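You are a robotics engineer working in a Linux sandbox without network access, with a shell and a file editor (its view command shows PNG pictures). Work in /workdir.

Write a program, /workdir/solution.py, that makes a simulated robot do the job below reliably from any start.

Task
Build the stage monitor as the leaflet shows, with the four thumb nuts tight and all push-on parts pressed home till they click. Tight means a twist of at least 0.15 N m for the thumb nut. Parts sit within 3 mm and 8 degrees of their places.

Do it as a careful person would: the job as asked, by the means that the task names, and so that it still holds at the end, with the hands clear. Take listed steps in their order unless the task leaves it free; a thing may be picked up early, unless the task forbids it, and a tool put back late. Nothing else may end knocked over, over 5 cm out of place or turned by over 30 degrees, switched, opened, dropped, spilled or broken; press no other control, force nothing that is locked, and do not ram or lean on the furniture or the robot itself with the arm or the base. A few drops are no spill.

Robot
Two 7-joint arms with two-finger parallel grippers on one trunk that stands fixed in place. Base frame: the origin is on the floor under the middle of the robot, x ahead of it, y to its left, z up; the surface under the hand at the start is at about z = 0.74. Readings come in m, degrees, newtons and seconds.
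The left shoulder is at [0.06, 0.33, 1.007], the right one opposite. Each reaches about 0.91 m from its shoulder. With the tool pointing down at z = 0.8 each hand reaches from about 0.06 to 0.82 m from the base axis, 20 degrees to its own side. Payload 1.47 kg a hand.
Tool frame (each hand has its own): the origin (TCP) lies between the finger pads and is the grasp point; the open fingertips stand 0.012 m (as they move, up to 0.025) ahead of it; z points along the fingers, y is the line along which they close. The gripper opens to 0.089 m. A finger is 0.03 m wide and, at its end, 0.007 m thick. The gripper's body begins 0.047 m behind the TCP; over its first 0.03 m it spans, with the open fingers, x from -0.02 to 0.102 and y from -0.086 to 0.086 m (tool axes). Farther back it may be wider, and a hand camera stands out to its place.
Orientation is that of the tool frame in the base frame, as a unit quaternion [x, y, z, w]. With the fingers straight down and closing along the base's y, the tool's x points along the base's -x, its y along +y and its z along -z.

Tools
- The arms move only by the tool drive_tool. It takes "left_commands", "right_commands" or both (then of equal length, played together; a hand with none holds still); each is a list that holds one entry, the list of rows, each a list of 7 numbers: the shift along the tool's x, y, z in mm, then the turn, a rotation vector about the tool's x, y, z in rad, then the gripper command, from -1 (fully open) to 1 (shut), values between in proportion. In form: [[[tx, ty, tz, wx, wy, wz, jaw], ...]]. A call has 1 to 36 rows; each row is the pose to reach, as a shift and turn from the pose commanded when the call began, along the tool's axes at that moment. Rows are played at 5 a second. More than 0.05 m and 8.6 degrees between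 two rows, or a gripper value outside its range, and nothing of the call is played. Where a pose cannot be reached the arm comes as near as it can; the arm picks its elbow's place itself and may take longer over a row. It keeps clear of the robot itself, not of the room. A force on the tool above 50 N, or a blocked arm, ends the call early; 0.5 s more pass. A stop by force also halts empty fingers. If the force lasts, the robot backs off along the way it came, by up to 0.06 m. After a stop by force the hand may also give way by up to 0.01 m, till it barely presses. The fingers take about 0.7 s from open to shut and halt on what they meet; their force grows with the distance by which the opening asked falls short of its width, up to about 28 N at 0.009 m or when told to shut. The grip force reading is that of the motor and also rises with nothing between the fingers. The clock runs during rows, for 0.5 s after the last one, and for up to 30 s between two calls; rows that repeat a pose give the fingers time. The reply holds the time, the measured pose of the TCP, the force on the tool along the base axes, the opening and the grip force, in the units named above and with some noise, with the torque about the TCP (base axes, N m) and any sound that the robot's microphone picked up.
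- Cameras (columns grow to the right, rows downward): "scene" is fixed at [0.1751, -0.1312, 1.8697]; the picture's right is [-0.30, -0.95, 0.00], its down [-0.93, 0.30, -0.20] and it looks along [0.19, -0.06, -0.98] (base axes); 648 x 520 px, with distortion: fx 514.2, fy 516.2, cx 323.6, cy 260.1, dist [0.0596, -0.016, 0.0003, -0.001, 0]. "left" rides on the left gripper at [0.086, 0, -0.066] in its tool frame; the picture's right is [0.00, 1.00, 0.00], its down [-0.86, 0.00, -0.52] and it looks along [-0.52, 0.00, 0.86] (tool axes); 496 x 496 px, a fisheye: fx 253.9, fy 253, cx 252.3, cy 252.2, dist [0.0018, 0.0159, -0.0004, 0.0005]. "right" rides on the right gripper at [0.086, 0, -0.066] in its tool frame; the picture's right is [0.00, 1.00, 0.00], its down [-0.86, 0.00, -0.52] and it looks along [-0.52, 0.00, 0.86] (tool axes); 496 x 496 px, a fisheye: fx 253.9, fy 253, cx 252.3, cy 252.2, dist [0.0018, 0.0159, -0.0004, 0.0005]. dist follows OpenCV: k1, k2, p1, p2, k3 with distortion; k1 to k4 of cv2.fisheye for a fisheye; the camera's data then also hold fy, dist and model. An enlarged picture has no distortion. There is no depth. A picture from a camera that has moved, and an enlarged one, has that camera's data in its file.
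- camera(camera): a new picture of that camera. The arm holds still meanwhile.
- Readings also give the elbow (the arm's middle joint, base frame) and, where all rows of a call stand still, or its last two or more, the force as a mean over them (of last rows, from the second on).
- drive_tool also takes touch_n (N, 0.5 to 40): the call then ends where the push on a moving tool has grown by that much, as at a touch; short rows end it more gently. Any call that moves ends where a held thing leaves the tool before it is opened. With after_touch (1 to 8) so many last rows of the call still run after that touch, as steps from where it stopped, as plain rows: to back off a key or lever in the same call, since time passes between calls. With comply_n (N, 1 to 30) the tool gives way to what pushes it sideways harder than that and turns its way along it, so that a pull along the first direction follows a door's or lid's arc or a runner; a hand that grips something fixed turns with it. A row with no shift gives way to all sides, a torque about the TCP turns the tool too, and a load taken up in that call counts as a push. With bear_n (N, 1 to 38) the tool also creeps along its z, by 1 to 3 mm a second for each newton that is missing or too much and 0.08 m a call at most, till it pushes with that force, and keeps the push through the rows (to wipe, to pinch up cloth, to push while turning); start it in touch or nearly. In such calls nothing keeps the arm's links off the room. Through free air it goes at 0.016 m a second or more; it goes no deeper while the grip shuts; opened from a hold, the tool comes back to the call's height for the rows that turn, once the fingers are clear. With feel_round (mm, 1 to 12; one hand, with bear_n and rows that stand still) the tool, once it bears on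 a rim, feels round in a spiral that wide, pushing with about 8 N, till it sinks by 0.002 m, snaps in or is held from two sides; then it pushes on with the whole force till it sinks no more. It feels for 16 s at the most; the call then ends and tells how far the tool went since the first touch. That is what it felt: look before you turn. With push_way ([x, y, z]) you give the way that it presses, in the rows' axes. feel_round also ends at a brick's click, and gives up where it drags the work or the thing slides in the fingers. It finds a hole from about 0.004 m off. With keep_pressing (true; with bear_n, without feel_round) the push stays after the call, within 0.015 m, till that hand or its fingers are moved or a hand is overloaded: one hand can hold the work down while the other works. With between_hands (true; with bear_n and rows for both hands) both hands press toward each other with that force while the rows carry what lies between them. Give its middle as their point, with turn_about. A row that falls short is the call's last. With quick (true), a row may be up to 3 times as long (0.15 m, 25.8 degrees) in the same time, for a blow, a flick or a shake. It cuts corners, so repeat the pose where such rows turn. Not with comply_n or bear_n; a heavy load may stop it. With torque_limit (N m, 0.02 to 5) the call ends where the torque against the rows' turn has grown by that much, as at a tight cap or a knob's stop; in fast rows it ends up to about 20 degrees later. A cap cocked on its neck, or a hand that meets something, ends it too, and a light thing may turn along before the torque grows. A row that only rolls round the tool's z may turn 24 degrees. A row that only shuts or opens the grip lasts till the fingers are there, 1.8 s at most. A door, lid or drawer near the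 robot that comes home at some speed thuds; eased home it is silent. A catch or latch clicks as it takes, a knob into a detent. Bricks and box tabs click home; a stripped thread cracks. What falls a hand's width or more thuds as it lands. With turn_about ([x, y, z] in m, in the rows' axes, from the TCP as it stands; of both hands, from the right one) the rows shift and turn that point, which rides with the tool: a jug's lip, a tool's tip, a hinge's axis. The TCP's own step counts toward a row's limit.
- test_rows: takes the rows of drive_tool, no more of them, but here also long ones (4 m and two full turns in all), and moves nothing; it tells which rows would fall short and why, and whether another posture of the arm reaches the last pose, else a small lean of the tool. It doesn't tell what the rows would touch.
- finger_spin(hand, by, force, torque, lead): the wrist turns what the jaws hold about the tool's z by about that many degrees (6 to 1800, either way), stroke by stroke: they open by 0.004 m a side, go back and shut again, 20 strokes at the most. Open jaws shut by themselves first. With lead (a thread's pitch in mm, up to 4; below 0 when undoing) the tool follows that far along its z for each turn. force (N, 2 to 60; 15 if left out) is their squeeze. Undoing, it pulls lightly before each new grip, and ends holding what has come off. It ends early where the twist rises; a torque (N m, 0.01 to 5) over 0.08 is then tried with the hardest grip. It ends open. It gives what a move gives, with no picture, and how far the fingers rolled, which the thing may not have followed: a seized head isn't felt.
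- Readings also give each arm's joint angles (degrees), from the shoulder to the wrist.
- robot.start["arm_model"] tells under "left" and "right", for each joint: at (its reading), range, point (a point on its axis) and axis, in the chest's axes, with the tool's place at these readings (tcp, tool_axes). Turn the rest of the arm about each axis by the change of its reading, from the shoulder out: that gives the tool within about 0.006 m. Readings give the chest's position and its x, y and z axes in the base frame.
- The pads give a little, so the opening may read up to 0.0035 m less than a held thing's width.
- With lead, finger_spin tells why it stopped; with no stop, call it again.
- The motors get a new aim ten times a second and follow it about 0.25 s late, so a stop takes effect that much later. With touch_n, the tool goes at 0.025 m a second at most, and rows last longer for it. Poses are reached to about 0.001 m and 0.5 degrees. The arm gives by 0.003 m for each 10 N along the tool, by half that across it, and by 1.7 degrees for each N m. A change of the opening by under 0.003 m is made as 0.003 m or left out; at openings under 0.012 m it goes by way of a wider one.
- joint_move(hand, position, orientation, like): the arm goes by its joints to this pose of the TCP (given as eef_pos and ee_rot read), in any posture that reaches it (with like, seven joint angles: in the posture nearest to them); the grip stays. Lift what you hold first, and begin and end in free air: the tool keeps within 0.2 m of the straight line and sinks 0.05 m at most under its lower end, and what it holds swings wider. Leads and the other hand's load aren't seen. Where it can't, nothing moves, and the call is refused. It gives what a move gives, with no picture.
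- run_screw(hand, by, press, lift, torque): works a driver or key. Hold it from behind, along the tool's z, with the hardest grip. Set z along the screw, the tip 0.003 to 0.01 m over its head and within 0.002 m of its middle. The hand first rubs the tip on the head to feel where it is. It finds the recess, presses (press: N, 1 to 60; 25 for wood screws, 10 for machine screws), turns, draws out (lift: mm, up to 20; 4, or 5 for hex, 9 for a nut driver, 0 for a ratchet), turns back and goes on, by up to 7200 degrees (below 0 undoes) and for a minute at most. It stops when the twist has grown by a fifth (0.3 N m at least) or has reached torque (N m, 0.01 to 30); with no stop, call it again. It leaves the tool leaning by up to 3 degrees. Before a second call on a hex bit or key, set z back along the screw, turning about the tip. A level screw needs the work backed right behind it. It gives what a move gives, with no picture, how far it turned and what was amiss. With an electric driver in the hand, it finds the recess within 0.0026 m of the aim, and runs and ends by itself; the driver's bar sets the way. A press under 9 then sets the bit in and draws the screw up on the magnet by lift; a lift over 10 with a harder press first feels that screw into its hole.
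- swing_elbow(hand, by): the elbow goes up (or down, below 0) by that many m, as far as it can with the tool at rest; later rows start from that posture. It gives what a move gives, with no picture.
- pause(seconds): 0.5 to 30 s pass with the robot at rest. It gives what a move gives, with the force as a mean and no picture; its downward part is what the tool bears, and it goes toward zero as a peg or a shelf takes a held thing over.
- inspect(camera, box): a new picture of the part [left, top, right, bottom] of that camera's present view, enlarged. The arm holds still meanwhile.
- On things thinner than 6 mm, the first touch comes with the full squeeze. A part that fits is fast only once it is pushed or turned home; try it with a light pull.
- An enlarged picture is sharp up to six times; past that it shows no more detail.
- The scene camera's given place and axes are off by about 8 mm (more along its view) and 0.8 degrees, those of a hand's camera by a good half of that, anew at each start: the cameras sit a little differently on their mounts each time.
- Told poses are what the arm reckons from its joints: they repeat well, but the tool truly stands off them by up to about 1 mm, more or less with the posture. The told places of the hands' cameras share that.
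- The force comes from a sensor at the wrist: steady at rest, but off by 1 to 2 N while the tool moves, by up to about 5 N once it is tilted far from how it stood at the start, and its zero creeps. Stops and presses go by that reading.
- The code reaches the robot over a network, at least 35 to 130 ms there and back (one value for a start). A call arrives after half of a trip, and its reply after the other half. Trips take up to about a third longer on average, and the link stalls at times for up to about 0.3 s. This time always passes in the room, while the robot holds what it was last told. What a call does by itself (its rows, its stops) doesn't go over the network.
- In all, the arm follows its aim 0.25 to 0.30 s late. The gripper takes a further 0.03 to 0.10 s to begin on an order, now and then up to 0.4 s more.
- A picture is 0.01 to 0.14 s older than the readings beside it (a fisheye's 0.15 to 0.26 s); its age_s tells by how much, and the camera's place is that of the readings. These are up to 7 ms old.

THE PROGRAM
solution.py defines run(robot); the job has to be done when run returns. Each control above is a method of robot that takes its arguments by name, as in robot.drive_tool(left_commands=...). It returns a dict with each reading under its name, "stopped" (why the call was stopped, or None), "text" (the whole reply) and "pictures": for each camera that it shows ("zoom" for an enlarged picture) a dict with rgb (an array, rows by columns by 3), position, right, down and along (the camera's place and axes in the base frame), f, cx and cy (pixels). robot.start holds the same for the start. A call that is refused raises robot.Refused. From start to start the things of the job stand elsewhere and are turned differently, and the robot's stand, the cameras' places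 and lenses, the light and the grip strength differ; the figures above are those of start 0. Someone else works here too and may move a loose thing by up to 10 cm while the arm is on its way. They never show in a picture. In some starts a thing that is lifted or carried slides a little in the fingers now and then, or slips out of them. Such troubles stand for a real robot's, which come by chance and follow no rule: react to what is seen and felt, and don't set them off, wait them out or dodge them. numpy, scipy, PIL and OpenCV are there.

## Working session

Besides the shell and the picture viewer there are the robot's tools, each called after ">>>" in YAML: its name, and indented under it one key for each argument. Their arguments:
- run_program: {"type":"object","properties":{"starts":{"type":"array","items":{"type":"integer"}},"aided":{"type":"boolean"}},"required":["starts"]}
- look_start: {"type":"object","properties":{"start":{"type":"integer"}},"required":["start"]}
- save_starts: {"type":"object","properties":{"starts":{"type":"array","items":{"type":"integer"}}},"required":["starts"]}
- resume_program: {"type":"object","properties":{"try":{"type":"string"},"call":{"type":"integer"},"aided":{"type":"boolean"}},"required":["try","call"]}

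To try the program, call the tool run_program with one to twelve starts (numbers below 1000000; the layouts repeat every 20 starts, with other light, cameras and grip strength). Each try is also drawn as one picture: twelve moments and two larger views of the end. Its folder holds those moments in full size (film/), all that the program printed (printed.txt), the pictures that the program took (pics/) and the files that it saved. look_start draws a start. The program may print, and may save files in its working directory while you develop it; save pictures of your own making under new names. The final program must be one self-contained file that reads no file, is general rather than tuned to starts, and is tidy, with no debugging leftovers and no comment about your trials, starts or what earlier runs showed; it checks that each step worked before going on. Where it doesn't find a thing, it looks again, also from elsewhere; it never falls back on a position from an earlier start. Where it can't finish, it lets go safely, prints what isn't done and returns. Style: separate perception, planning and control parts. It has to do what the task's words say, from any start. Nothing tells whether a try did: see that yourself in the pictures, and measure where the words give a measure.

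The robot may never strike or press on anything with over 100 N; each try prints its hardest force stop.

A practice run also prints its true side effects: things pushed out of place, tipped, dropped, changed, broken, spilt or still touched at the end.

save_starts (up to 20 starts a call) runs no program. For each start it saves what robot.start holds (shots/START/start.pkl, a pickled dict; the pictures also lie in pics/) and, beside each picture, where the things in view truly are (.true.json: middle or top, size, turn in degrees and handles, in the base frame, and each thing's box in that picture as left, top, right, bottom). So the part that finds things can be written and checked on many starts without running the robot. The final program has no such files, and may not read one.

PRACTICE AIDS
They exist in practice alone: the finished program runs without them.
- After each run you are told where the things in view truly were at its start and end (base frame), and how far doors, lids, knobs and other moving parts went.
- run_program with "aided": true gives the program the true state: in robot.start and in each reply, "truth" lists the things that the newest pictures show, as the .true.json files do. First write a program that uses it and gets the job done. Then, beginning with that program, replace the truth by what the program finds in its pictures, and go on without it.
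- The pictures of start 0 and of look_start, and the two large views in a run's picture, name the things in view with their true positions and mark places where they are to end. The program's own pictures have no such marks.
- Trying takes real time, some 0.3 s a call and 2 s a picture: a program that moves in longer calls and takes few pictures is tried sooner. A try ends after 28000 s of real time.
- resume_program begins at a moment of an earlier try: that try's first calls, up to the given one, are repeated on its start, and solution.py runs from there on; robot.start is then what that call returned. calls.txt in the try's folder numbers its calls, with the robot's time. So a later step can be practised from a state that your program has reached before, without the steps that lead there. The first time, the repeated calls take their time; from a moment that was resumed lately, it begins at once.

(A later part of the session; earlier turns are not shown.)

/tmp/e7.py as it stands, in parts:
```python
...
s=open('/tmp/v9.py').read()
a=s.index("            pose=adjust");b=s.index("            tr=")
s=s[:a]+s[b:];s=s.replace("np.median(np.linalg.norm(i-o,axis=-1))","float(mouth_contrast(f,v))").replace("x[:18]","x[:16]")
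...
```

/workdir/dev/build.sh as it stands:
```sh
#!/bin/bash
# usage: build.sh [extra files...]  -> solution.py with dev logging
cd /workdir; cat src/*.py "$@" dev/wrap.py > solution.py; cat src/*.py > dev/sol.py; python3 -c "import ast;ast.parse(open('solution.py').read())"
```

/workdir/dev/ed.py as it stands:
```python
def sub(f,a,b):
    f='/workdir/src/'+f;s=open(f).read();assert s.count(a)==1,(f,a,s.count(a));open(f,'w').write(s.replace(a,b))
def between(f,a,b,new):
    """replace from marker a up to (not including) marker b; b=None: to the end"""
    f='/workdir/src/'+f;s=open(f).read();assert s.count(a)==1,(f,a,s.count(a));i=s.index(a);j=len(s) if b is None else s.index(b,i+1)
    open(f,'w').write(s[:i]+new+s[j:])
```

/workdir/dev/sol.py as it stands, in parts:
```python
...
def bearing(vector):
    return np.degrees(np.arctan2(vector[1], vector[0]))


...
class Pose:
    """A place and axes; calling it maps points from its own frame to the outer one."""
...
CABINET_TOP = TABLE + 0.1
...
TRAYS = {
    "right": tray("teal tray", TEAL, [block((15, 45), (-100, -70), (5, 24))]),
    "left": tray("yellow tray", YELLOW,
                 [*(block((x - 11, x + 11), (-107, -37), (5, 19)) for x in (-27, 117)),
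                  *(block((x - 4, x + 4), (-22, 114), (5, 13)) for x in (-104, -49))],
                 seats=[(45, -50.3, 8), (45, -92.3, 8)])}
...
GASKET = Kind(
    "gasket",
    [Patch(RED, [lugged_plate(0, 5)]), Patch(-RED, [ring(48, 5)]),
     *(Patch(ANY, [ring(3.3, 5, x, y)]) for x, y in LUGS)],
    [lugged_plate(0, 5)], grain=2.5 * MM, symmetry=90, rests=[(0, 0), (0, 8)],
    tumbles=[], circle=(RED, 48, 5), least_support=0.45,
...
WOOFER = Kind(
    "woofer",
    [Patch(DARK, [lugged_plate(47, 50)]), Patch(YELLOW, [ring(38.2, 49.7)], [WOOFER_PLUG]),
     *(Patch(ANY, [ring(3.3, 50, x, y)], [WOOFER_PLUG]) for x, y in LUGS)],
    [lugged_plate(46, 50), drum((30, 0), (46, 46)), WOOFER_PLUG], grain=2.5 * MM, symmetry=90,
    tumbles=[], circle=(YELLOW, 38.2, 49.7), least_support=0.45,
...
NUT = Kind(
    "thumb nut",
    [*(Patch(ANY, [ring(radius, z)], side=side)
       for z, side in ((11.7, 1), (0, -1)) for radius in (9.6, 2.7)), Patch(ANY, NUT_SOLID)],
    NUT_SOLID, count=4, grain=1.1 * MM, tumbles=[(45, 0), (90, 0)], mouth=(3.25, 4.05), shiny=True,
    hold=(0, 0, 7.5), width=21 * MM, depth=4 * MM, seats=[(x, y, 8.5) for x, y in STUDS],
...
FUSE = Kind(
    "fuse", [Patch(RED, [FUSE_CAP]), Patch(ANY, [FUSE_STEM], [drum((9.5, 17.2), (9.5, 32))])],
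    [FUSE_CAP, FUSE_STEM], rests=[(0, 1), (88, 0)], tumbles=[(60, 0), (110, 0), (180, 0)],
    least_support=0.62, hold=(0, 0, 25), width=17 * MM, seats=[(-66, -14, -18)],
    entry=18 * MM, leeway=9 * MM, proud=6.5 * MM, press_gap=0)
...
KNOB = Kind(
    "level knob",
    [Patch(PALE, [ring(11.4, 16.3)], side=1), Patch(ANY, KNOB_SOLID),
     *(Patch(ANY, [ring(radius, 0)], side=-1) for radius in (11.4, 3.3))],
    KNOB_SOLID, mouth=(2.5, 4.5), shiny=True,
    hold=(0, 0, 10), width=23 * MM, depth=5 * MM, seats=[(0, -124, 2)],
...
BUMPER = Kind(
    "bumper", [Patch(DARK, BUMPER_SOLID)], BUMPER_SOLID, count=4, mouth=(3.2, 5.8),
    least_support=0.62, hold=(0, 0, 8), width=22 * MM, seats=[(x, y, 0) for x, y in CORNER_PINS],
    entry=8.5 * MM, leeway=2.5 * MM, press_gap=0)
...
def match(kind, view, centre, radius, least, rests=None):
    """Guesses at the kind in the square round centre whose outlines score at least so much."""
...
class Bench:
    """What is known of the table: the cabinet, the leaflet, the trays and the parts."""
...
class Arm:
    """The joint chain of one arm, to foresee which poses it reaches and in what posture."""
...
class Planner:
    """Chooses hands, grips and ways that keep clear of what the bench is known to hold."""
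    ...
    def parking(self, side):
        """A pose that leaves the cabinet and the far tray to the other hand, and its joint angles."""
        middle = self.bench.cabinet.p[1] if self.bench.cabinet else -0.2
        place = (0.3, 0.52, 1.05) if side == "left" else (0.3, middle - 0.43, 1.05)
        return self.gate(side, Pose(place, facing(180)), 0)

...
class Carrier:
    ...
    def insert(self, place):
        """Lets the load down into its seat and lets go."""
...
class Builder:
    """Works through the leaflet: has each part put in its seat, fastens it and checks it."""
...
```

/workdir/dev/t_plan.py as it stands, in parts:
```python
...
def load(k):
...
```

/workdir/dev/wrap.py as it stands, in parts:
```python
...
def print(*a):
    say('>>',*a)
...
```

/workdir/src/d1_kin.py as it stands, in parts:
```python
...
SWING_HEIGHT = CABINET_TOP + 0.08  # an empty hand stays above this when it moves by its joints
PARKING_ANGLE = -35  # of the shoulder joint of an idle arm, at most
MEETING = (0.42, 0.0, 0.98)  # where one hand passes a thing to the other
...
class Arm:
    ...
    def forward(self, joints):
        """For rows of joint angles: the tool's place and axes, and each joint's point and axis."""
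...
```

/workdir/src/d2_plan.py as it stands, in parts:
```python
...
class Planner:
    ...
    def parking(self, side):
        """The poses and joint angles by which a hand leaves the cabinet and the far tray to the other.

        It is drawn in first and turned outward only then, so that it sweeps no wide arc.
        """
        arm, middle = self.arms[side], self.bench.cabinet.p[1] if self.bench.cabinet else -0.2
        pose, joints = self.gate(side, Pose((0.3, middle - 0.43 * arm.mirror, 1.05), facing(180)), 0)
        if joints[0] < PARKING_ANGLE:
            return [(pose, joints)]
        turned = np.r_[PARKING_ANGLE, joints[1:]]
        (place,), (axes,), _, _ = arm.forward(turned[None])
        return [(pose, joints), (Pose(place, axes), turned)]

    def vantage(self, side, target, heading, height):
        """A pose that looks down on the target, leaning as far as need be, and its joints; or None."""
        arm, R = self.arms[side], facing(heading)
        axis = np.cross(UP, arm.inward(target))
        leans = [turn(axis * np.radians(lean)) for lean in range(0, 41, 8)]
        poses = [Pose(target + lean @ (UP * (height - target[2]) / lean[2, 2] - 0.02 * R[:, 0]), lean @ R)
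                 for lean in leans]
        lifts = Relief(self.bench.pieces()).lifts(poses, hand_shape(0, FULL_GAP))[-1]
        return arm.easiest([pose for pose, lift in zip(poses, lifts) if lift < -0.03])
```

```bash
cd /workdir && dev/build.sh dev/probe.py && for s in 125 139; do echo == $s; awk '/==== fuse/{f=1} /==== level knob/{f=0} f' runs/023_start$s/log.txt | grep -a "^#" | grep -a -v "fit cabinet" | cut -c1-150 | head -60; done
```

```text
== 125
# ==== fuse (-66, -14, -18) call 553 t 1456
# PICK r [395 -540 754] t86 c4.3(g0.6 p0.3 u3.1) gap27 h61/60 t8/78 lift8.2
# >> fuse: the left hand's move ended early: stopped (left hand): the force on the tool passed its limit at 50 N (the readings are from after the stop
# ==== fuse (-66, -14, -18) call 554 t 1460
# PICK r [395 -540 754] t86 c4.7(g0.2 p0.5 u3.7) gap27 h61/45 t8/78 lift8.2
# >> fuse: the left hand's move ended early: stopped (left hand): the force on the tool passed its limit at 70 N (the readings are from after the stop
# ==== fuse (-66, -14, -18) call 555 t 1462
# PICK r [395 -540 754] t86 c5.2(g0.2 p0.8 u3.9) gap27 h61/60 t8/78 lift8.2
# >> fuse: the left hand's move ended early: stopped (left hand): the force on the tool passed its limit at 58 N (the readings are from after the stop
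# ==== fuse (-66, -14, -18) call 556 t 1465
# PICK r [395 -540 754] t86 c5.5(g0.2 p0.5 u4.4) gap27 h61/45 t8/78 lift8.2
# >> fuse: the left hand's move ended early: stopped (left hand): the force on the tool passed its limit at 56 N (the readings are from after the stop
# ==== fuse (-66, -14, -18) call 557 t 1467
# PICK r [395 -540 754] t86 c4.7(g0.6 p0.4 u3.4) gap27 h61/60 t8/78 lift8.2
# >> fuse: the left hand's move ended early: stopped (left hand): the force on the tool passed its limit at 59 N (the readings are from after the stop
# ==== fuse (-66, -14, -18) call 558 t 1470
# PICK r [395 -540 754] t86 c5.8(g0.6 p1.7 u3.2) gap27 h61/60 t8/78 lift8.2
# >> fuse: the left hand's move ended early: stopped (left hand): the force on the tool passed its limit at 53 N (the readings are from after the stop
# ==== fuse (-66, -14, -18) call 559 t 1472
# PICK r [395 -540 754] t86 c5.8(g0.2 p1.3 u4.0) gap27 h61/60 t8/78 lift8.2
# sight fuse [565] s0.86 [-0.2 -1.1 -0.0] [-2.6 1.3 0.0] at [395.1 -541.1 753.5] t89
# sight fuse [565, 570] s0.89 [-0.0 -0.1 -0.3] [-1.0 0.2 0.3] at [395.1 -541.1 753.2] t90
#    feel 5 short 0.1 side [0.7 -0.2] 
# sight_load fuse [577] s0.97 [-0.7 -0.1 -0.2] [0.0 -0.8 0.3] at [421.0 -271.1 861.6] t1
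#    feel 4 short 3.8 side [0.9 0.3] T
# LETGO fuse [420 -271 849] t0 s1.00 above aim 10.8
# seated fuse 586 False s1.00 [-0.4 0.0 12.6] t0.0
# >> fuse: it is not to be seen in its seat
# seated fuse 590 False s1.00 [-0.0 0.3 12.5] t0.0
# seated fuse 594 False s0.98 [0.3 0.1 14.9] t0.0
# seated fuse 598 False s1.00 [-0.7 0.0 12.6] t0.1
# ==== fuse (-66, -14, -18) call 598 t 1537
# study fuse [419 -271 857] t0 s0.96 [620, 624, 628] -> fuse [420 -271 851] t2 s0.98 3.2s
# admit fuse [420 -271 851] t2 s0.98
# search [0.42 -0.27 0.84] 12s missing [] weak []
# PICK r [420 -271 851] t2 c0.6(g0.0 p0.4 u0.2) gap27 h-119/-120 t2/0 lift0.0
# sight fuse [633] s0.86 [0.1 -0.6 -0.0] [0.0 -0.0 0.1] at [420.1 -271.5 850.7] t2
# sight fuse [633, 638] s0.81 [0.0 0.1 -0.1] [0.0 -0.0 0.2] at [420.2 -271.4 850.6] t2
#    feel 5 short 0.4 side [-0.2 -0.3] 
# sight_load fuse [645] s1.00 [0.0 0.0 0.1] [-0.1 0.5 0.0] at [420.6 -271.0 861.1] t0
#    feel 4 short 13.4 side [0.4 0.3] T
# LETGO fuse [420 -269 843] t0 s1.00 above aim 5.2
# seated fuse 655 True s0.98 [-0.0 0.6 5.1] t0.1
#    feel 4 short 10.0 side [0.4 0.0] T
# gauge 5.0 clicks 0
#    feel 4 short 5.1 side [0.8 -0.3] T
# gauge 0.1 clicks 1
# seated fuse 666 True s0.98 [-0.0 -0.1 0.1] t0.0
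== 139
# ==== fuse (-66, -14, -18) call 544 t 1457
# PICK r [413 -557 753] t90 c3.5(g0.6 p0.0 u2.5) gap27 h30/60 t18/72 lift8.8
# sight fuse [550] s0.93 [-0.5 -0.6 -0.0] [-0.3 0.4 0.8] at [412.5 -557.6 753.4] t90
# sight fuse [550, 555] s0.95 [0.1 0.0 0.3] [0.0 -0.2 0.2] at [412.7 -557.5 753.7] t90
#    feel 5 short 0.0 side [0.4 0.2] 
# sight_load fuse [562] s1.00 [-0.7 0.1 -0.2] [-0.0 -1.2 -0.1] at [422.4 -217.5 861.4] t1
#    feel 4 short 3.6 side [0.5 -0.0] T
# LETGO fuse [423 -217 849] t0 s1.00 above aim 11.4
# seated fuse 571 False s1.00 [-0.2 -0.6 12.6] t0.0
# >> fuse: it is not to be seen in its seat
# seated fuse 575 True s1.00 [-0.1 -0.1 12.5] t0.0
# ==== fuse (-66, -14, -18) call 575 t 1511
# seated fuse 580 False s1.00 [-0.6 -0.2 12.5] t0.0
# >> fuse: it is not to be seen in its seat
# seated fuse 584 False s1.00 [-0.1 -0.0 12.5] t0.0
# seated fuse 588 False s1.00 [0.4 0.0 14.9] t0.0
# seated fuse 592 False s0.98 [-0.7 -0.3 12.5] t0.1
# ==== fuse (-66, -14, -18) call 592 t 1536
# study fuse [421 -218 857] t0 s1.00 [610, 614, 618] -> fuse [422 -218 851] t0 s1.00 3.0s
# admit fuse [422 -218 851] t0 s1.00
# search [0.42 -0.22 0.84] 12s missing [] weak []
# PICK r [422 -218 851] t0 c0.5(g0.0 p0.2 u0.3) gap27 h75/60 t0/0 lift0.0
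# sight fuse [623] s1.00 [0.2 0.2 -0.0] [-0.1 -0.0 0.1] at [422.7 -217.7 850.8] t0
# sight fuse [623, 628] s1.00 [-0.0 0.0 -0.1] [-0.1 0.0 0.2] at [422.6 -217.7 850.8] t0
#    feel 5 short 0.0 side [0.1 0.1] 
# sight_load fuse [635] s0.95 [0.0 0.3 0.1] [-0.2 0.6 -0.0] at [423.5 -217.5 861.9] t1
#    feel 4 short 14.0 side [0.2 0.2] T
# LETGO fuse [423 -218 844] t0 s1.00 above aim 6.3
# seated fuse 645 True s1.00 [0.1 -0.5 5.2] t0.0
#    feel 4 short 11.4 side [0.5 -0.1] T
# gauge 6.4 clicks 0
#    feel 4 short 6.0 side [-0.1 -0.1] T
# gauge 1.0 clicks 1
# seated fuse 656 True s1.00 [0.4 -0.5 0.1] t0.0
```

```bash
cd /workdir && for d in runs/02[0-3]_*; do awk -v d=$d '/==== fuse/{f=1} /==== level knob/{f=0} f&&/^# PICK/{l=$NF} f&&/feel 4 short/{s=$5" "$NF} f&&/LETGO fuse/{g=$NF; getline; while($0!~/seated fuse/ && (getline)>0); print substr(d,6),l,"short",s,"letgo",g,$5,$9}' $d/log.txt; done 2>/dev/null | head -80; grep -n "^FUSE" -A12 src/b_things.py; grep -n "play\|proud\|entry\|leeway" src/b_things.py
```

```text
020_start85 lift4.2 short  letgo -11.1 True 5.2]
021_start97 lift0.0 short  letgo 37.8 True 7.4]
022_start111 lift0.0 short  letgo 41.8 True 10.1]
022_start112 lift2.0 short  letgo 18.3 2704 
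022_start113 lift0.0 short  letgo -3.5 4679 
022_start115 lift0.0 short 4.0 T letgo -0.1 True 5.2]
022_start116 lift0.0 short 4.5 T letgo 0.6 True 0.0]
022_start118 lift0.0 short  letgo 41.6 True 7.4]
022_start120 lift0.0 short  letgo 43.8 True 9.8]
022_start121 lift0.0 short  letgo 40.8 3422 
023_start122 lift1.4 short 11.4 T letgo 5.2 True 7.3]
023_start123 lift8.5 short 6.7 T letgo 7.4 True 7.4]
023_start125 lift8.2 short 3.8 T letgo 10.8 False 12.6]
023_start125 lift0.0 short 13.4 T letgo 5.2 True 5.1]
023_start126 lift0.0 short 12.0 T letgo 2.8 True 5.0]
023_start127 lift8.5 short 3.8 T letgo 10.6 True 10.2]
023_start128 lift8.8 short 6.1 T letgo 8.7 True 7.7]
023_start129 lift0.0 short 4.2 T letgo 0.2 True 7.5]
023_start136 lift0.0 short 4.0 T letgo -0.0 True 2.4]
023_start137 lift0.0 short 11.1 T letgo -0.0 True 2.4]
023_start139 lift8.8 short 3.6 T letgo 11.4 False 12.6]
023_start139 lift0.0 short 14.0 T letgo 6.3 True 5.2]
023_start141 lift0.0 short 3.7 T letgo -0.3 True 10.2]
299:FUSE_CAP, FUSE_STEM = drum((8.5, 18.2), (8.5, 32)), drum((3, 0), (5, 3), (5, 18.2))
300:FUSE = Kind(
301-    "fuse", [Patch(RED, [FUSE_CAP]), Patch(ANY, [FUSE_STEM], [drum((9.5, 17.2), (9.5, 32))])],
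302-    [FUSE_CAP, FUSE_STEM], rests=[(0, 1), (88, 0)], tumbles=[(60, 0), (110, 0), (180, 0)],
303-    least_support=0.62, hold=(0, 0, 25), width=17 * MM, seats=[(-66, -14, -18)],
304-    entry=18 * MM, leeway=9 * MM, proud=6.5 * MM, press_gap=0)
305-
306-KNOB_SOLID = [drum((11.5, 0), (11.5, 16.3))]
307-KNOB = Kind(
308-    "level knob",
309-    [Patch(PALE, [ring(11.4, 16.3)], side=1), Patch(ANY, KNOB_SOLID),
310-     *(Patch(ANY, [ring(radius, 0)], side=-1) for radius in (11.4, 3.3))],
311-    KNOB_SOLID, mouth=(2.5, 4.5), shiny=True,
312-    hold=(0, 0, 10), width=23 * MM, depth=5 * MM, seats=[(0, -124, 2)],
107:    entry: float = 0  # how far above its seat it begins to engage
108:    leeway: float = 0  # how far above its seat it may be let go
109:    proud: float = MM  # how far above its seat it rests till it is fastened
134:    def play(self):
136:        return max(self.leeway, self.proud) + 2.5 * MM
236:    entry=48.5 * MM, leeway=23 * MM, press_gap=34 * MM)
245:    seats=[(0, 62, 0)], entry=17 * MM, leeway=3 * MM, side="left")
255:    seats=[(0, 62, -41)], entry=41 * MM, leeway=2 * MM, side="left")
264:    entry=8.5 * MM, leeway=4.5 * MM, proud=4.4 * MM, press_gap=0)
276:    hold=(0, 0, 24), width=50 * MM, depth=5 * MM, seats=[(0, -60, -19)], entry=19 * MM,
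277:    leeway=8 * MM)
282:    width=58 * MM, depth=7 * MM, seats=[(0, -60, 0)], entry=16 * MM, leeway=6 * MM,
283:    proud=2 * MM, press_gap=47 * MM)
296:    seats=[(0, 39, -11), (0, 85, -11)], entry=11 * MM, leeway=6 * MM, proud=1.5 * MM,
304:    entry=18 * MM, leeway=9 * MM, proud=6.5 * MM, press_gap=0)
313:    entry=10.5 * MM, leeway=4 * MM, proud=1.5 * MM, press_gap=0)
319:    entry=8.5 * MM, leeway=2.5 * MM, press_gap=0)
```

```bash
cd /workdir && grep -a -A9 "sight_load fuse \[577\]" runs/023_start125/log.txt | cut -c1-330; grep -a -A9 "sight_load fuse \[562\]" runs/023_start139/log.txt | cut -c1-330;  grep -a -A7 "sight_load fuse \[645\]" runs/023_start125/log.txt | cut -c1-330
```

```text
# sight_load fuse [577] s0.97 [-0.7 -0.1 -0.2] [0.0 -0.8 0.3] at [421.0 -271.1 861.6] t1
578 1505 r drive p [410.2, -289.2, 875.8] h62 t83 F [-1, 0, 0] gap 17.7   
579 1507 r drive p [410.4, -288.4, 865.1] h62 t83 F [-1, 1, -1] gap 17.7 {'touch_n': 4} TOUCH 
#    feel 4 short 3.8 side [0.9 0.3] T
# LETGO fuse [420 -271 849] t0 s1.00 above aim 10.8
580 1508 r drive p [410.4, -288.4, 865.1] h62 t83 F [-1, 1, 0] gap 26.7   
581 1511 r drive p [410.2, -288.6, 970.3] h62 t83 F [-1, 1, 0] gap 26.7   
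582 1513 r drive p [410.3, -288.6, 970.3] h62 t83 F [-1, 0, 0] gap 0.0   
583 1518 r joint p [419.2, -271.1, 944.7] h-75 t0 F [-1, 0, 0] gap 0.0   
584 1519 r pause p [419.2, -271.1, 944.6] h-75 t0 F [-1, 0, 0] gap 0.0 {'seconds': 0.5}  
# sight_load fuse [562] s1.00 [-0.7 0.1 -0.2] [-0.0 -1.2 -0.1] at [422.4 -217.5 861.4] t1
563 1492 r drive p [412.6, -235.8, 875.8] h59 t73 F [0, 0, -1] gap 17.6   
564 1495 r drive p [412.6, -235.7, 865.5] h59 t73 F [0, 0, 0] gap 17.6 {'touch_n': 4} TOUCH 
#    feel 4 short 3.6 side [0.5 -0.0] T
# LETGO fuse [423 -217 849] t0 s1.00 above aim 11.4
565 1496 r drive p [412.6, -235.8, 865.5] h59 t73 F [0, 0, -1] gap 26.8   
566 1499 r drive p [412.6, -235.8, 956.2] h59 t73 F [0, 0, -1] gap 26.8   
567 1500 r drive p [412.6, -235.8, 956.1] h59 t74 F [0, 0, -1] gap 0.0   
568 1504 r joint p [423.3, -217.0, 944.4] h0 t0 F [0, 0, -1] gap 0.0   
569 1505 r pause p [423.0, -217.1, 944.3] h0 t0 F [0, 0, -1] gap 0.0 {'seconds': 0.5}  
# sight_load fuse [645] s1.00 [0.0 0.0 0.1] [-0.1 0.5 0.0] at [420.6 -271.0 861.1] t0
646 1587 r drive p [419.9, -272.1, 889.4] h-120 t0 F [-1, 0, 0] gap 17.7   
647 1589 r drive p [420.3, -271.5, 880.0] h-120 t0 F [-1, 0, 0] gap 17.7 {'touch_n': 4} TOUCH 
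#    feel 4 short 13.4 side [0.4 0.3] T
648 1597 r drive p [419.2, -269.4, 872.8] h-120 t0 F [-2, 2, 1] gap 17.7 {'bear_n': 8, 'feel_round': 3.0, 'push_way': [0.0061962106711628195, 0.0012680431134658578, 0.999979999319977]} stopped in row 3 (right hand): it sank and bears again, or is held from two sides; the commanded pose is now t ['the right tool went since the fi
# LETGO fuse [420 -269 843] t0 s1.00 above aim 5.2
649 1599 r drive p [420.0, -270.0, 872.7] h-120 t0 F [-1, 0, 0] gap 26.7   
650 1601 r drive p [419.5, -270.0, 945.6] h-120 t0 F [-1, 0, 0] gap 26.7   
```

```bash
cd /workdir && cat > /tmp/lg.py <<'E'
import re,glob,collections
R=collections.defaultdict(list)
for f in sorted(glob.glob('/workdir/runs/01[89]_*/log.txt')+glob.glob('/workdir/runs/02[0-3]_*/log.txt')):
    lift=None;fr=False;first=None;setdown=False;kind=None
    for l in open(f,errors='replace'):
        if l.startswith('# PICK'): lift=float(l.split('lift')[-1]);fr=False;setdown=False
        if l.startswith('# SETDOWN'): setdown=True
        if 'feel_round' in l: fr=True
        m=re.match(r'# LETGO (.*?) \[.*above aim (\S+)',l)
        if m and lift is not None and not setdown and lift>2 and abs(float(m[2])-lift)<6: R[m[1]].append('%.1f%s'%(float(m[2])-lift,'r' if fr else ''))
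for k,v in R.items(): print(k,len(v),' '.join(sorted(v,key=lambda s:float(s.rstrip('r')))))
E
python3 /tmp/lg.py
```

```text
port tube 56 -2.3r -2.2r -1.9r -1.8r -1.7 -1.6 -1.6 -1.6 -1.6r -1.6 -1.5r -1.5 -1.4 -1.4 -1.4r -1.4 -1.4 -1.3 -1.3 -1.2r -1.2 -1.2r -1.2 -1.1r -1.1 -1.1 -1.1 -1.1 -1.0r -1.0 -1.0 -1.0 -1.0 -1.0 -0.9 -0.8 -0.8 -0.8r -0.8r -0.8 -0.8 -0.8 -0.7 -0.6 -0.5r -0.4 -0.4r -0.4 -0.4 -0.4 -0.4r -0.4 -0.2r -0.2r 0.1r 0.5
horn 34 -1.4r -1.3 -1.3 -1.2 -1.2 -1.2 -1.1 -1.1 -1.1 -1.0 -1.0 -1.0 -0.9 -0.9 -0.9 -0.9 -0.8 -0.8 -0.8 -0.8 -0.8 -0.8 -0.7 -0.7 -0.6 -0.6 -0.6 -0.6 -0.5 -0.4 -0.4 -0.2 0.0 0.0
fuse 28 -4.1r -1.7r -1.3r -1.1r -1.1r -1.1r -0.8r -0.7r -0.7 -0.4r -0.1r -0.1r -0.1r 0.2r 0.4 1.0r 1.2 1.2r 1.6 1.8 1.9r 2.1 2.1 2.3 2.5r 2.6 2.6 3.9r
guard bar 1 -1.0r
thumb nut 2 0.5 3.3r
```

```bash
cd /workdir && for d in runs/01[89]_* runs/02[0-3]_*; do awk -v d=$d '/==== /{f=0} /==== fuse/{f=1} f&&/^# gauge/{s=s" "$3"/"$5} f&&/^# >>/{s=s" !"} END{if(s)print substr(d,6),s}' $d/log.txt; done 2>/dev/null | awk '{printf "%s; ",$0}'
```

```text
018_start41  6.8/0 0.2/1; 018_start45  8.8/0 0.3/1; 018_start46  5.7/0 0.1/1; 018_start47  7.4/0 1.1/1; 018_start50  5.9/0 0.3/1; 019_start60  5.8/0 0.5/1; 019_start62  ! ! ! 5.2/0 0.2/1; 019_start63  6.8/0 0.0/1; 019_start64  8.4/0 0.6/1; 019_start68  7.3/0 0.1/1; 019_start69  10.7/0 0.4/1; 019_start71  6.1/0 -0.1/1; 019_start72  ! 6.2/0 0.7/1; 019_start73  5.7/0 0.3/1 ! 0.6/1 0.6/1; 019_start74  9.0/0 0.2/1; 019_start75  7.6/0 0.2/1; 019_start78  7.1/0 0.2/1; 020_start85  ! 5.9/0 0.8/1; 021_start97  ! 6.1/0 0.2/1; 022_start110  ! ! ! ! ! ! ! ! ! ! ! ! ! ! ! ! ! ! ! ! ! ! ! ! ! ! ! !; 022_start111  ! 6.4/0 0.9/1; 022_start112  ! ! ! ! ! ! !; 022_start113  ! ! ! ! ! ! ! ! ! ! ! ! !; 022_start114  ! ! ! ! ! ! ! ! ! ! ! ! ! ! !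 ! ! ! ! ! ! ! ! ! ! ! ! !; 022_start115  5.8/0 0.3/1; 022_start116  ! 0.6/1 0.5/1; 022_start117  ! ! ! ! ! ! ! ! ! ! ! ! ! ! ! ! ! ! ! ! ! ! ! ! ! ! ! !; 022_start118  ! 5.8/0 0.4/1; 022_start120  ! 8.6/0 0.6/1; 022_start121  ! ! ! ! ! ! ! !; 023_start122  6.1/0 0.6/1; 023_start123  6.1/0 -0.2/1; 023_start124  ! ! ! ! ! ! ! ! ! ! ! ! ! ! !; 023_start125  ! ! ! ! ! ! ! 5.0/0 0.1/1; 023_start126  4.2/0 0.1/1; 023_start127  10.5/0 0.2/1; 023_start128  8.5/0 1.0/1; 023_start129  7.1/0 0.2/1; 023_start136  ! 1.0/1 0.8/1; 023_start137  1.7/1 0.3/1; 023_start139  ! ! 6.4/0 1.0/1; 023_start141  5.9/0 0.5/1; 
```

```bash
cd /workdir && sed -i 's/entry=18 \* MM, leeway=9 \* MM, proud=6.5/entry=18 * MM, leeway=10 * MM, proud=6.5/' src/b_things.py && cat /tmp/x.py; echo ----; cat dev/drop.py; echo ----; cat dev/spoil.py; echo ---; for s in 126 129 136; do grep -a -B4 -A8 ">> port tube: it is no" runs/023_start$s/log.txt | grep -a "^#" | cut -c1-140; done
```

```text
Builder.TRIES=7;WALL=4600;DROP_P={'gasket':.7,'woofer':.7,'thumb nut':.4,'bumper':.7,'fuse':.7,'level knob':.3}
PLAN=[GASKET,WOOFER,BUMPER,FUSE,NUT,KNOB]
----

# ---------------------------------------------------------------- dev: forced drops
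_D=dict(armed=False,step=None,rng=None)
_lower=Carrier.lower
def _lower2(c,pose,joints):
    if _D['rng'] is None: _D['rng']=np.random.default_rng(int(abs(Logged.me.start['left_eef_pos'][0]*1e4+Logged.me.start['right_eef_pos'][1]*1e7)))
    key=len(c.bench.built),c.load.kind.name
    if key!=_D['step']:
        _D['step']=key
        if _D['rng'].random()<DROP_P.get(c.load.kind.name,.6): _D['armed']=c.load
    return _lower(c,pose,joints)
Carrier.lower=_lower2
_follow=Hand.follow
def _follow2(h,poses):
    load,_D['armed']=_D['armed'],False
    if not load: return _follow(h,poses)
    cut=min(int(_D['rng'].integers(3,13)),len(poses)-1);poses=poses[:cut+1]
    steps=[h.aim.inverse()@p for p in poses];jaw=float(np.clip(1-2*(load.move.grip.width+.006)/FULL_GAP,-1,1))
    rows=[[*(s.p/MM).tolist(),*Rotation.from_matrix(s.R).as_rotvec().tolist(),1. if i<cut-1 else jaw] for i,s in enumerate(steps)]
    h.order('drive_tool',poses[-1],**{h.side+'_commands':[rows]})
    h.drive([h.aim]*2)
    say('DROPPED',_td(load.thing),'row',cut,'gap %.1f'%(h.gap*1e3))
    raise Mishap('dropped on purpose')
Hand.follow=_follow2
def _build(s):
    if not s.persist("looking round",s.scout.get_bearings): return
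    for step in list(s.to_do):
        if _tm.time()-Logged.me.w0>WALL: return say('OUT OF TIME')
        t=Logged.me.t
        if s.persist(step[0].name,s.fit,*step): s.to_do.remove(step);say('STEP OK',step[0].name,'%.0f'%(Logged.me.t-t))
        else:
            say('STEP FAILED',step[0].name,'%.0f'%(Logged.me.t-t));s.persist('letting go',s.stand_clear)
            if step not in s.bench.built:
                if step[0] in (GASKET,WOOFER): return
                step[0].count-=1
Builder.build=_build
_find=Scout.find
def _find2(s,*a):
    if _tm.time()-Logged.me.w0>WALL+300: raise Mishap('out of time')
    return _find(s,*a)
Scout.find=_find2
----

# ---------------------------------------------------------------- dev: turn parts over on purpose
_is_rev=is_reversed
_MODE=[None]
def is_reversed(thing,view):
    r=_is_rev(thing,view)
    if thing.kind.mouth: say('reversed?',r,'t%.0f'%thing.tilt,'slant %.0f'%angle_between(thing.pose.axis,view.camera.p-thing.middle),'mode',_MODE[0])
    return {None:r,'blind':False,'wrong':not r}[_MODE[0]]
def _spoil(s,kind,place):
    b,c=s.bench,s.carrier;_D['step']=len(b.built),kind.name
    if _D['rng'] is None: _D['rng']=np.random.default_rng(1)
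    s.scout.find([kind],None);t=b.of_kind(kind)[0];b.forget(t);u=t.reversed;b.loose.append(u);_MODE[0]='blind'
    c.rearrange([u],b.seat(place));say('SPOILT lying')
    if _D['rng'].random()<.35: return
    for _ in range(3):
        ly=[t for t in b.of_kind(kind) if 45<t.tilt<135]
        if not ly: return
        _MODE[0]='wrong'
        try: c.rearrange(ly,b.seat(place));say('SPOILT flat');return
        except Mishap as m:
            say('spoil',m)
            if 'other way' not in str(m): raise
_fit0=Builder.fit;_spoilt=set()
def _fit1(s,kind,place):
    if kind.mouth and kind not in _spoilt:
        _spoilt.add(kind)
        try: _spoil(s,kind,place)
        finally: _MODE[0]=None
        s.bench.loose=[t for t in s.bench.loose if t.kind is not kind or t.tilt<135]
        if kind is NUT:
            odd=min(s.bench.of_kind(NUT),key=lambda t:np.linalg.norm(t.middle-s.carrier.last_seen));_ok=Bench.of_kind
            s.bench.of_kind=lambda k:[t for t in _ok(s.bench,k) if k is not NUT or np.linalg.norm(t.middle-s.carrier.last_seen)<.05] or _ok(s.bench,k)
    r=_fit0(s,kind,place)
    s.bench.__dict__.pop('of_kind',None)
    return r
Builder.fit=_fit1
_init0=Builder.__init__
def _init1(s,robot):
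    _init0(s,robot);s.to_do=[st for K in PLAN for st in s.to_do if st[0] is K]
Builder.__init__=_init1
---
# sight port tube [145] s0.01 [-0.3 0.2 0.0] [-0.0 0.0 0.0] at [622.0 -634.2 763.7] t85
# sight port tube [145] s0.02 [0.9 0.6 -0.0] [-0.0 0.0 0.4] at [622.9 -633.6 763.7] t85
# >> port tube: it is no longer where it was
# ==== port tube (62, -82, -48.5) call 145 t 212
# sight port tube [127] s0.03 [-1.2 0.2 0.0] [-0.0 -0.2 -0.4] at [607.9 -603.8 763.7] t85
# sight port tube [127] s0.08 [-3.0 -0.2 0.0] [-0.0 -0.0 0.1] at [604.9 -604.0 763.7] t85
# >> port tube: it is no longer where it was
# ==== port tube (62, -82, -48.5) call 127 t 176
# sight port tube [128] s0.05 [-1.4 -1.3 -0.0] [0.1 -0.1 1.1] at [547.6 -605.8 763.6] t86
# sight port tube [128] s0.05 [-0.1 0.4 0.0] [-0.0 -0.1 0.3] at [547.4 -605.4 763.6] t86
# >> port tube: it is no longer where it was
# ==== port tube (62, -82, -48.5) call 128 t 165
```

```bash
cd /workdir && cat > /tmp/x.py <<'E'
Builder.TRIES=7;WALL=4600;DROP_P={'gasket':0,'woofer':0,'thumb nut':.3,'bumper':.6,'fuse':.7,'level knob':.3}
PLAN=[GASKET,WOOFER,FUSE,NUT,BUMPER,KNOB]
E
dev/build.sh dev/probe.py dev/drop.py dev/spoil.py /tmp/x.py && cat > /tmp/t1.py <<'E'
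import sys,pickle;sys.path.insert(0,'/workdir/dev')
from sol import *
s=pickle.load(open('/workdir/shots/0/start.pkl','rb'))
arms={k:Arm(s,k) for k in TRAYS};b=Bench();p=Planner(arms,b)
for y in(-.155,-.305):
    b.cabinet=Pose((.44,y,CABINET_TOP))
    for k in arms:
        print(y,k,[(np.round(a.p,3),round(a.heading),np.round(j)) for a,j in p.parking(k)])
E
dev/py /tmp/t1.py
```

```text
-0.155 right [(array([ 0.3  , -0.585,  1.05 ]), 180, array([-47., -25.,   0., 128.,   0.,  78., 133.]))]
-0.155 left [(array([0.3  , 0.275, 1.05 ]), 180, array([  54.,  -54.,  -25.,  140.,  -20.,   91., -142.])), (array([0.12 , 0.569, 1.05 ]), -91, array([ -35.,  -54.,  -25.,  140.,  -20.,   91., -142.]))]
-0.305 right [(array([ 0.3  , -0.735,  1.05 ]), 180, array([-59.,  -2.,   0., 105.,   0.,  76., 121.]))]
-0.305 left [(array([0.3  , 0.125, 1.05 ]), 180, array([  41.,  -32.,    0.,  133.,    0.,   79., -140.])), (array([0.318, 0.511, 1.05 ]), -104, array([ -35.,  -32.,    0.,  133.,    0.,   79., -140.]))]
```

```bash
cd /workdir && cat > /tmp/e1.py <<'E'
import sys; sys.path.insert(0,'/workdir/dev')
from ed import *
between('d2_plan.py','        if joints[0] < PARKING_ANGLE:','    def vantage(','''        angle = PARKING_ANGLE + arm.mirror * bearing(pose.p - arm.shoulder)
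        if angle < 5:
            return [(pose, joints)]
        turned = np.r_[joints[0] - angle, joints[1:]]
        (place,), (axes,), _, _ = arm.forward(turned[None])
        return [(pose, joints), (Pose(place, axes), turned)]

''')
sub('d1_kin.py','PARKING_ANGLE = -35  # of the shoulder joint of an idle arm, at most','PARKING_ANGLE = 35  # how far to its own side an idle arm points, at least')
E
python3 /tmp/e1.py; dev/build.sh dev/probe.py dev/drop.py dev/spoil.py /tmp/x.py; dev/py /tmp/t1.py
```

```text
-0.155 right [(array([ 0.3  , -0.585,  1.05 ]), 180, array([-47., -25.,   0., 128.,   0.,  78., 133.]))]
-0.155 left [(array([0.3  , 0.275, 1.05 ]), 180, array([  54.,  -54.,  -25.,  140.,  -20.,   91., -142.])), (array([0.262, 0.471, 1.05 ]), -132, array([   6.,  -54.,  -25.,  140.,  -20.,   91., -142.]))]
-0.305 right [(array([ 0.3  , -0.735,  1.05 ]), 180, array([-59.,  -2.,   0., 105.,   0.,  76., 121.]))]
-0.305 left [(array([0.3  , 0.125, 1.05 ]), 180, array([  41.,  -32.,    0.,  133.,    0.,   79., -140.])), (array([0.318, 0.511, 1.05 ]), -105, array([ -35.,  -32.,    0.,  133.,    0.,   79., -140.]))]
```

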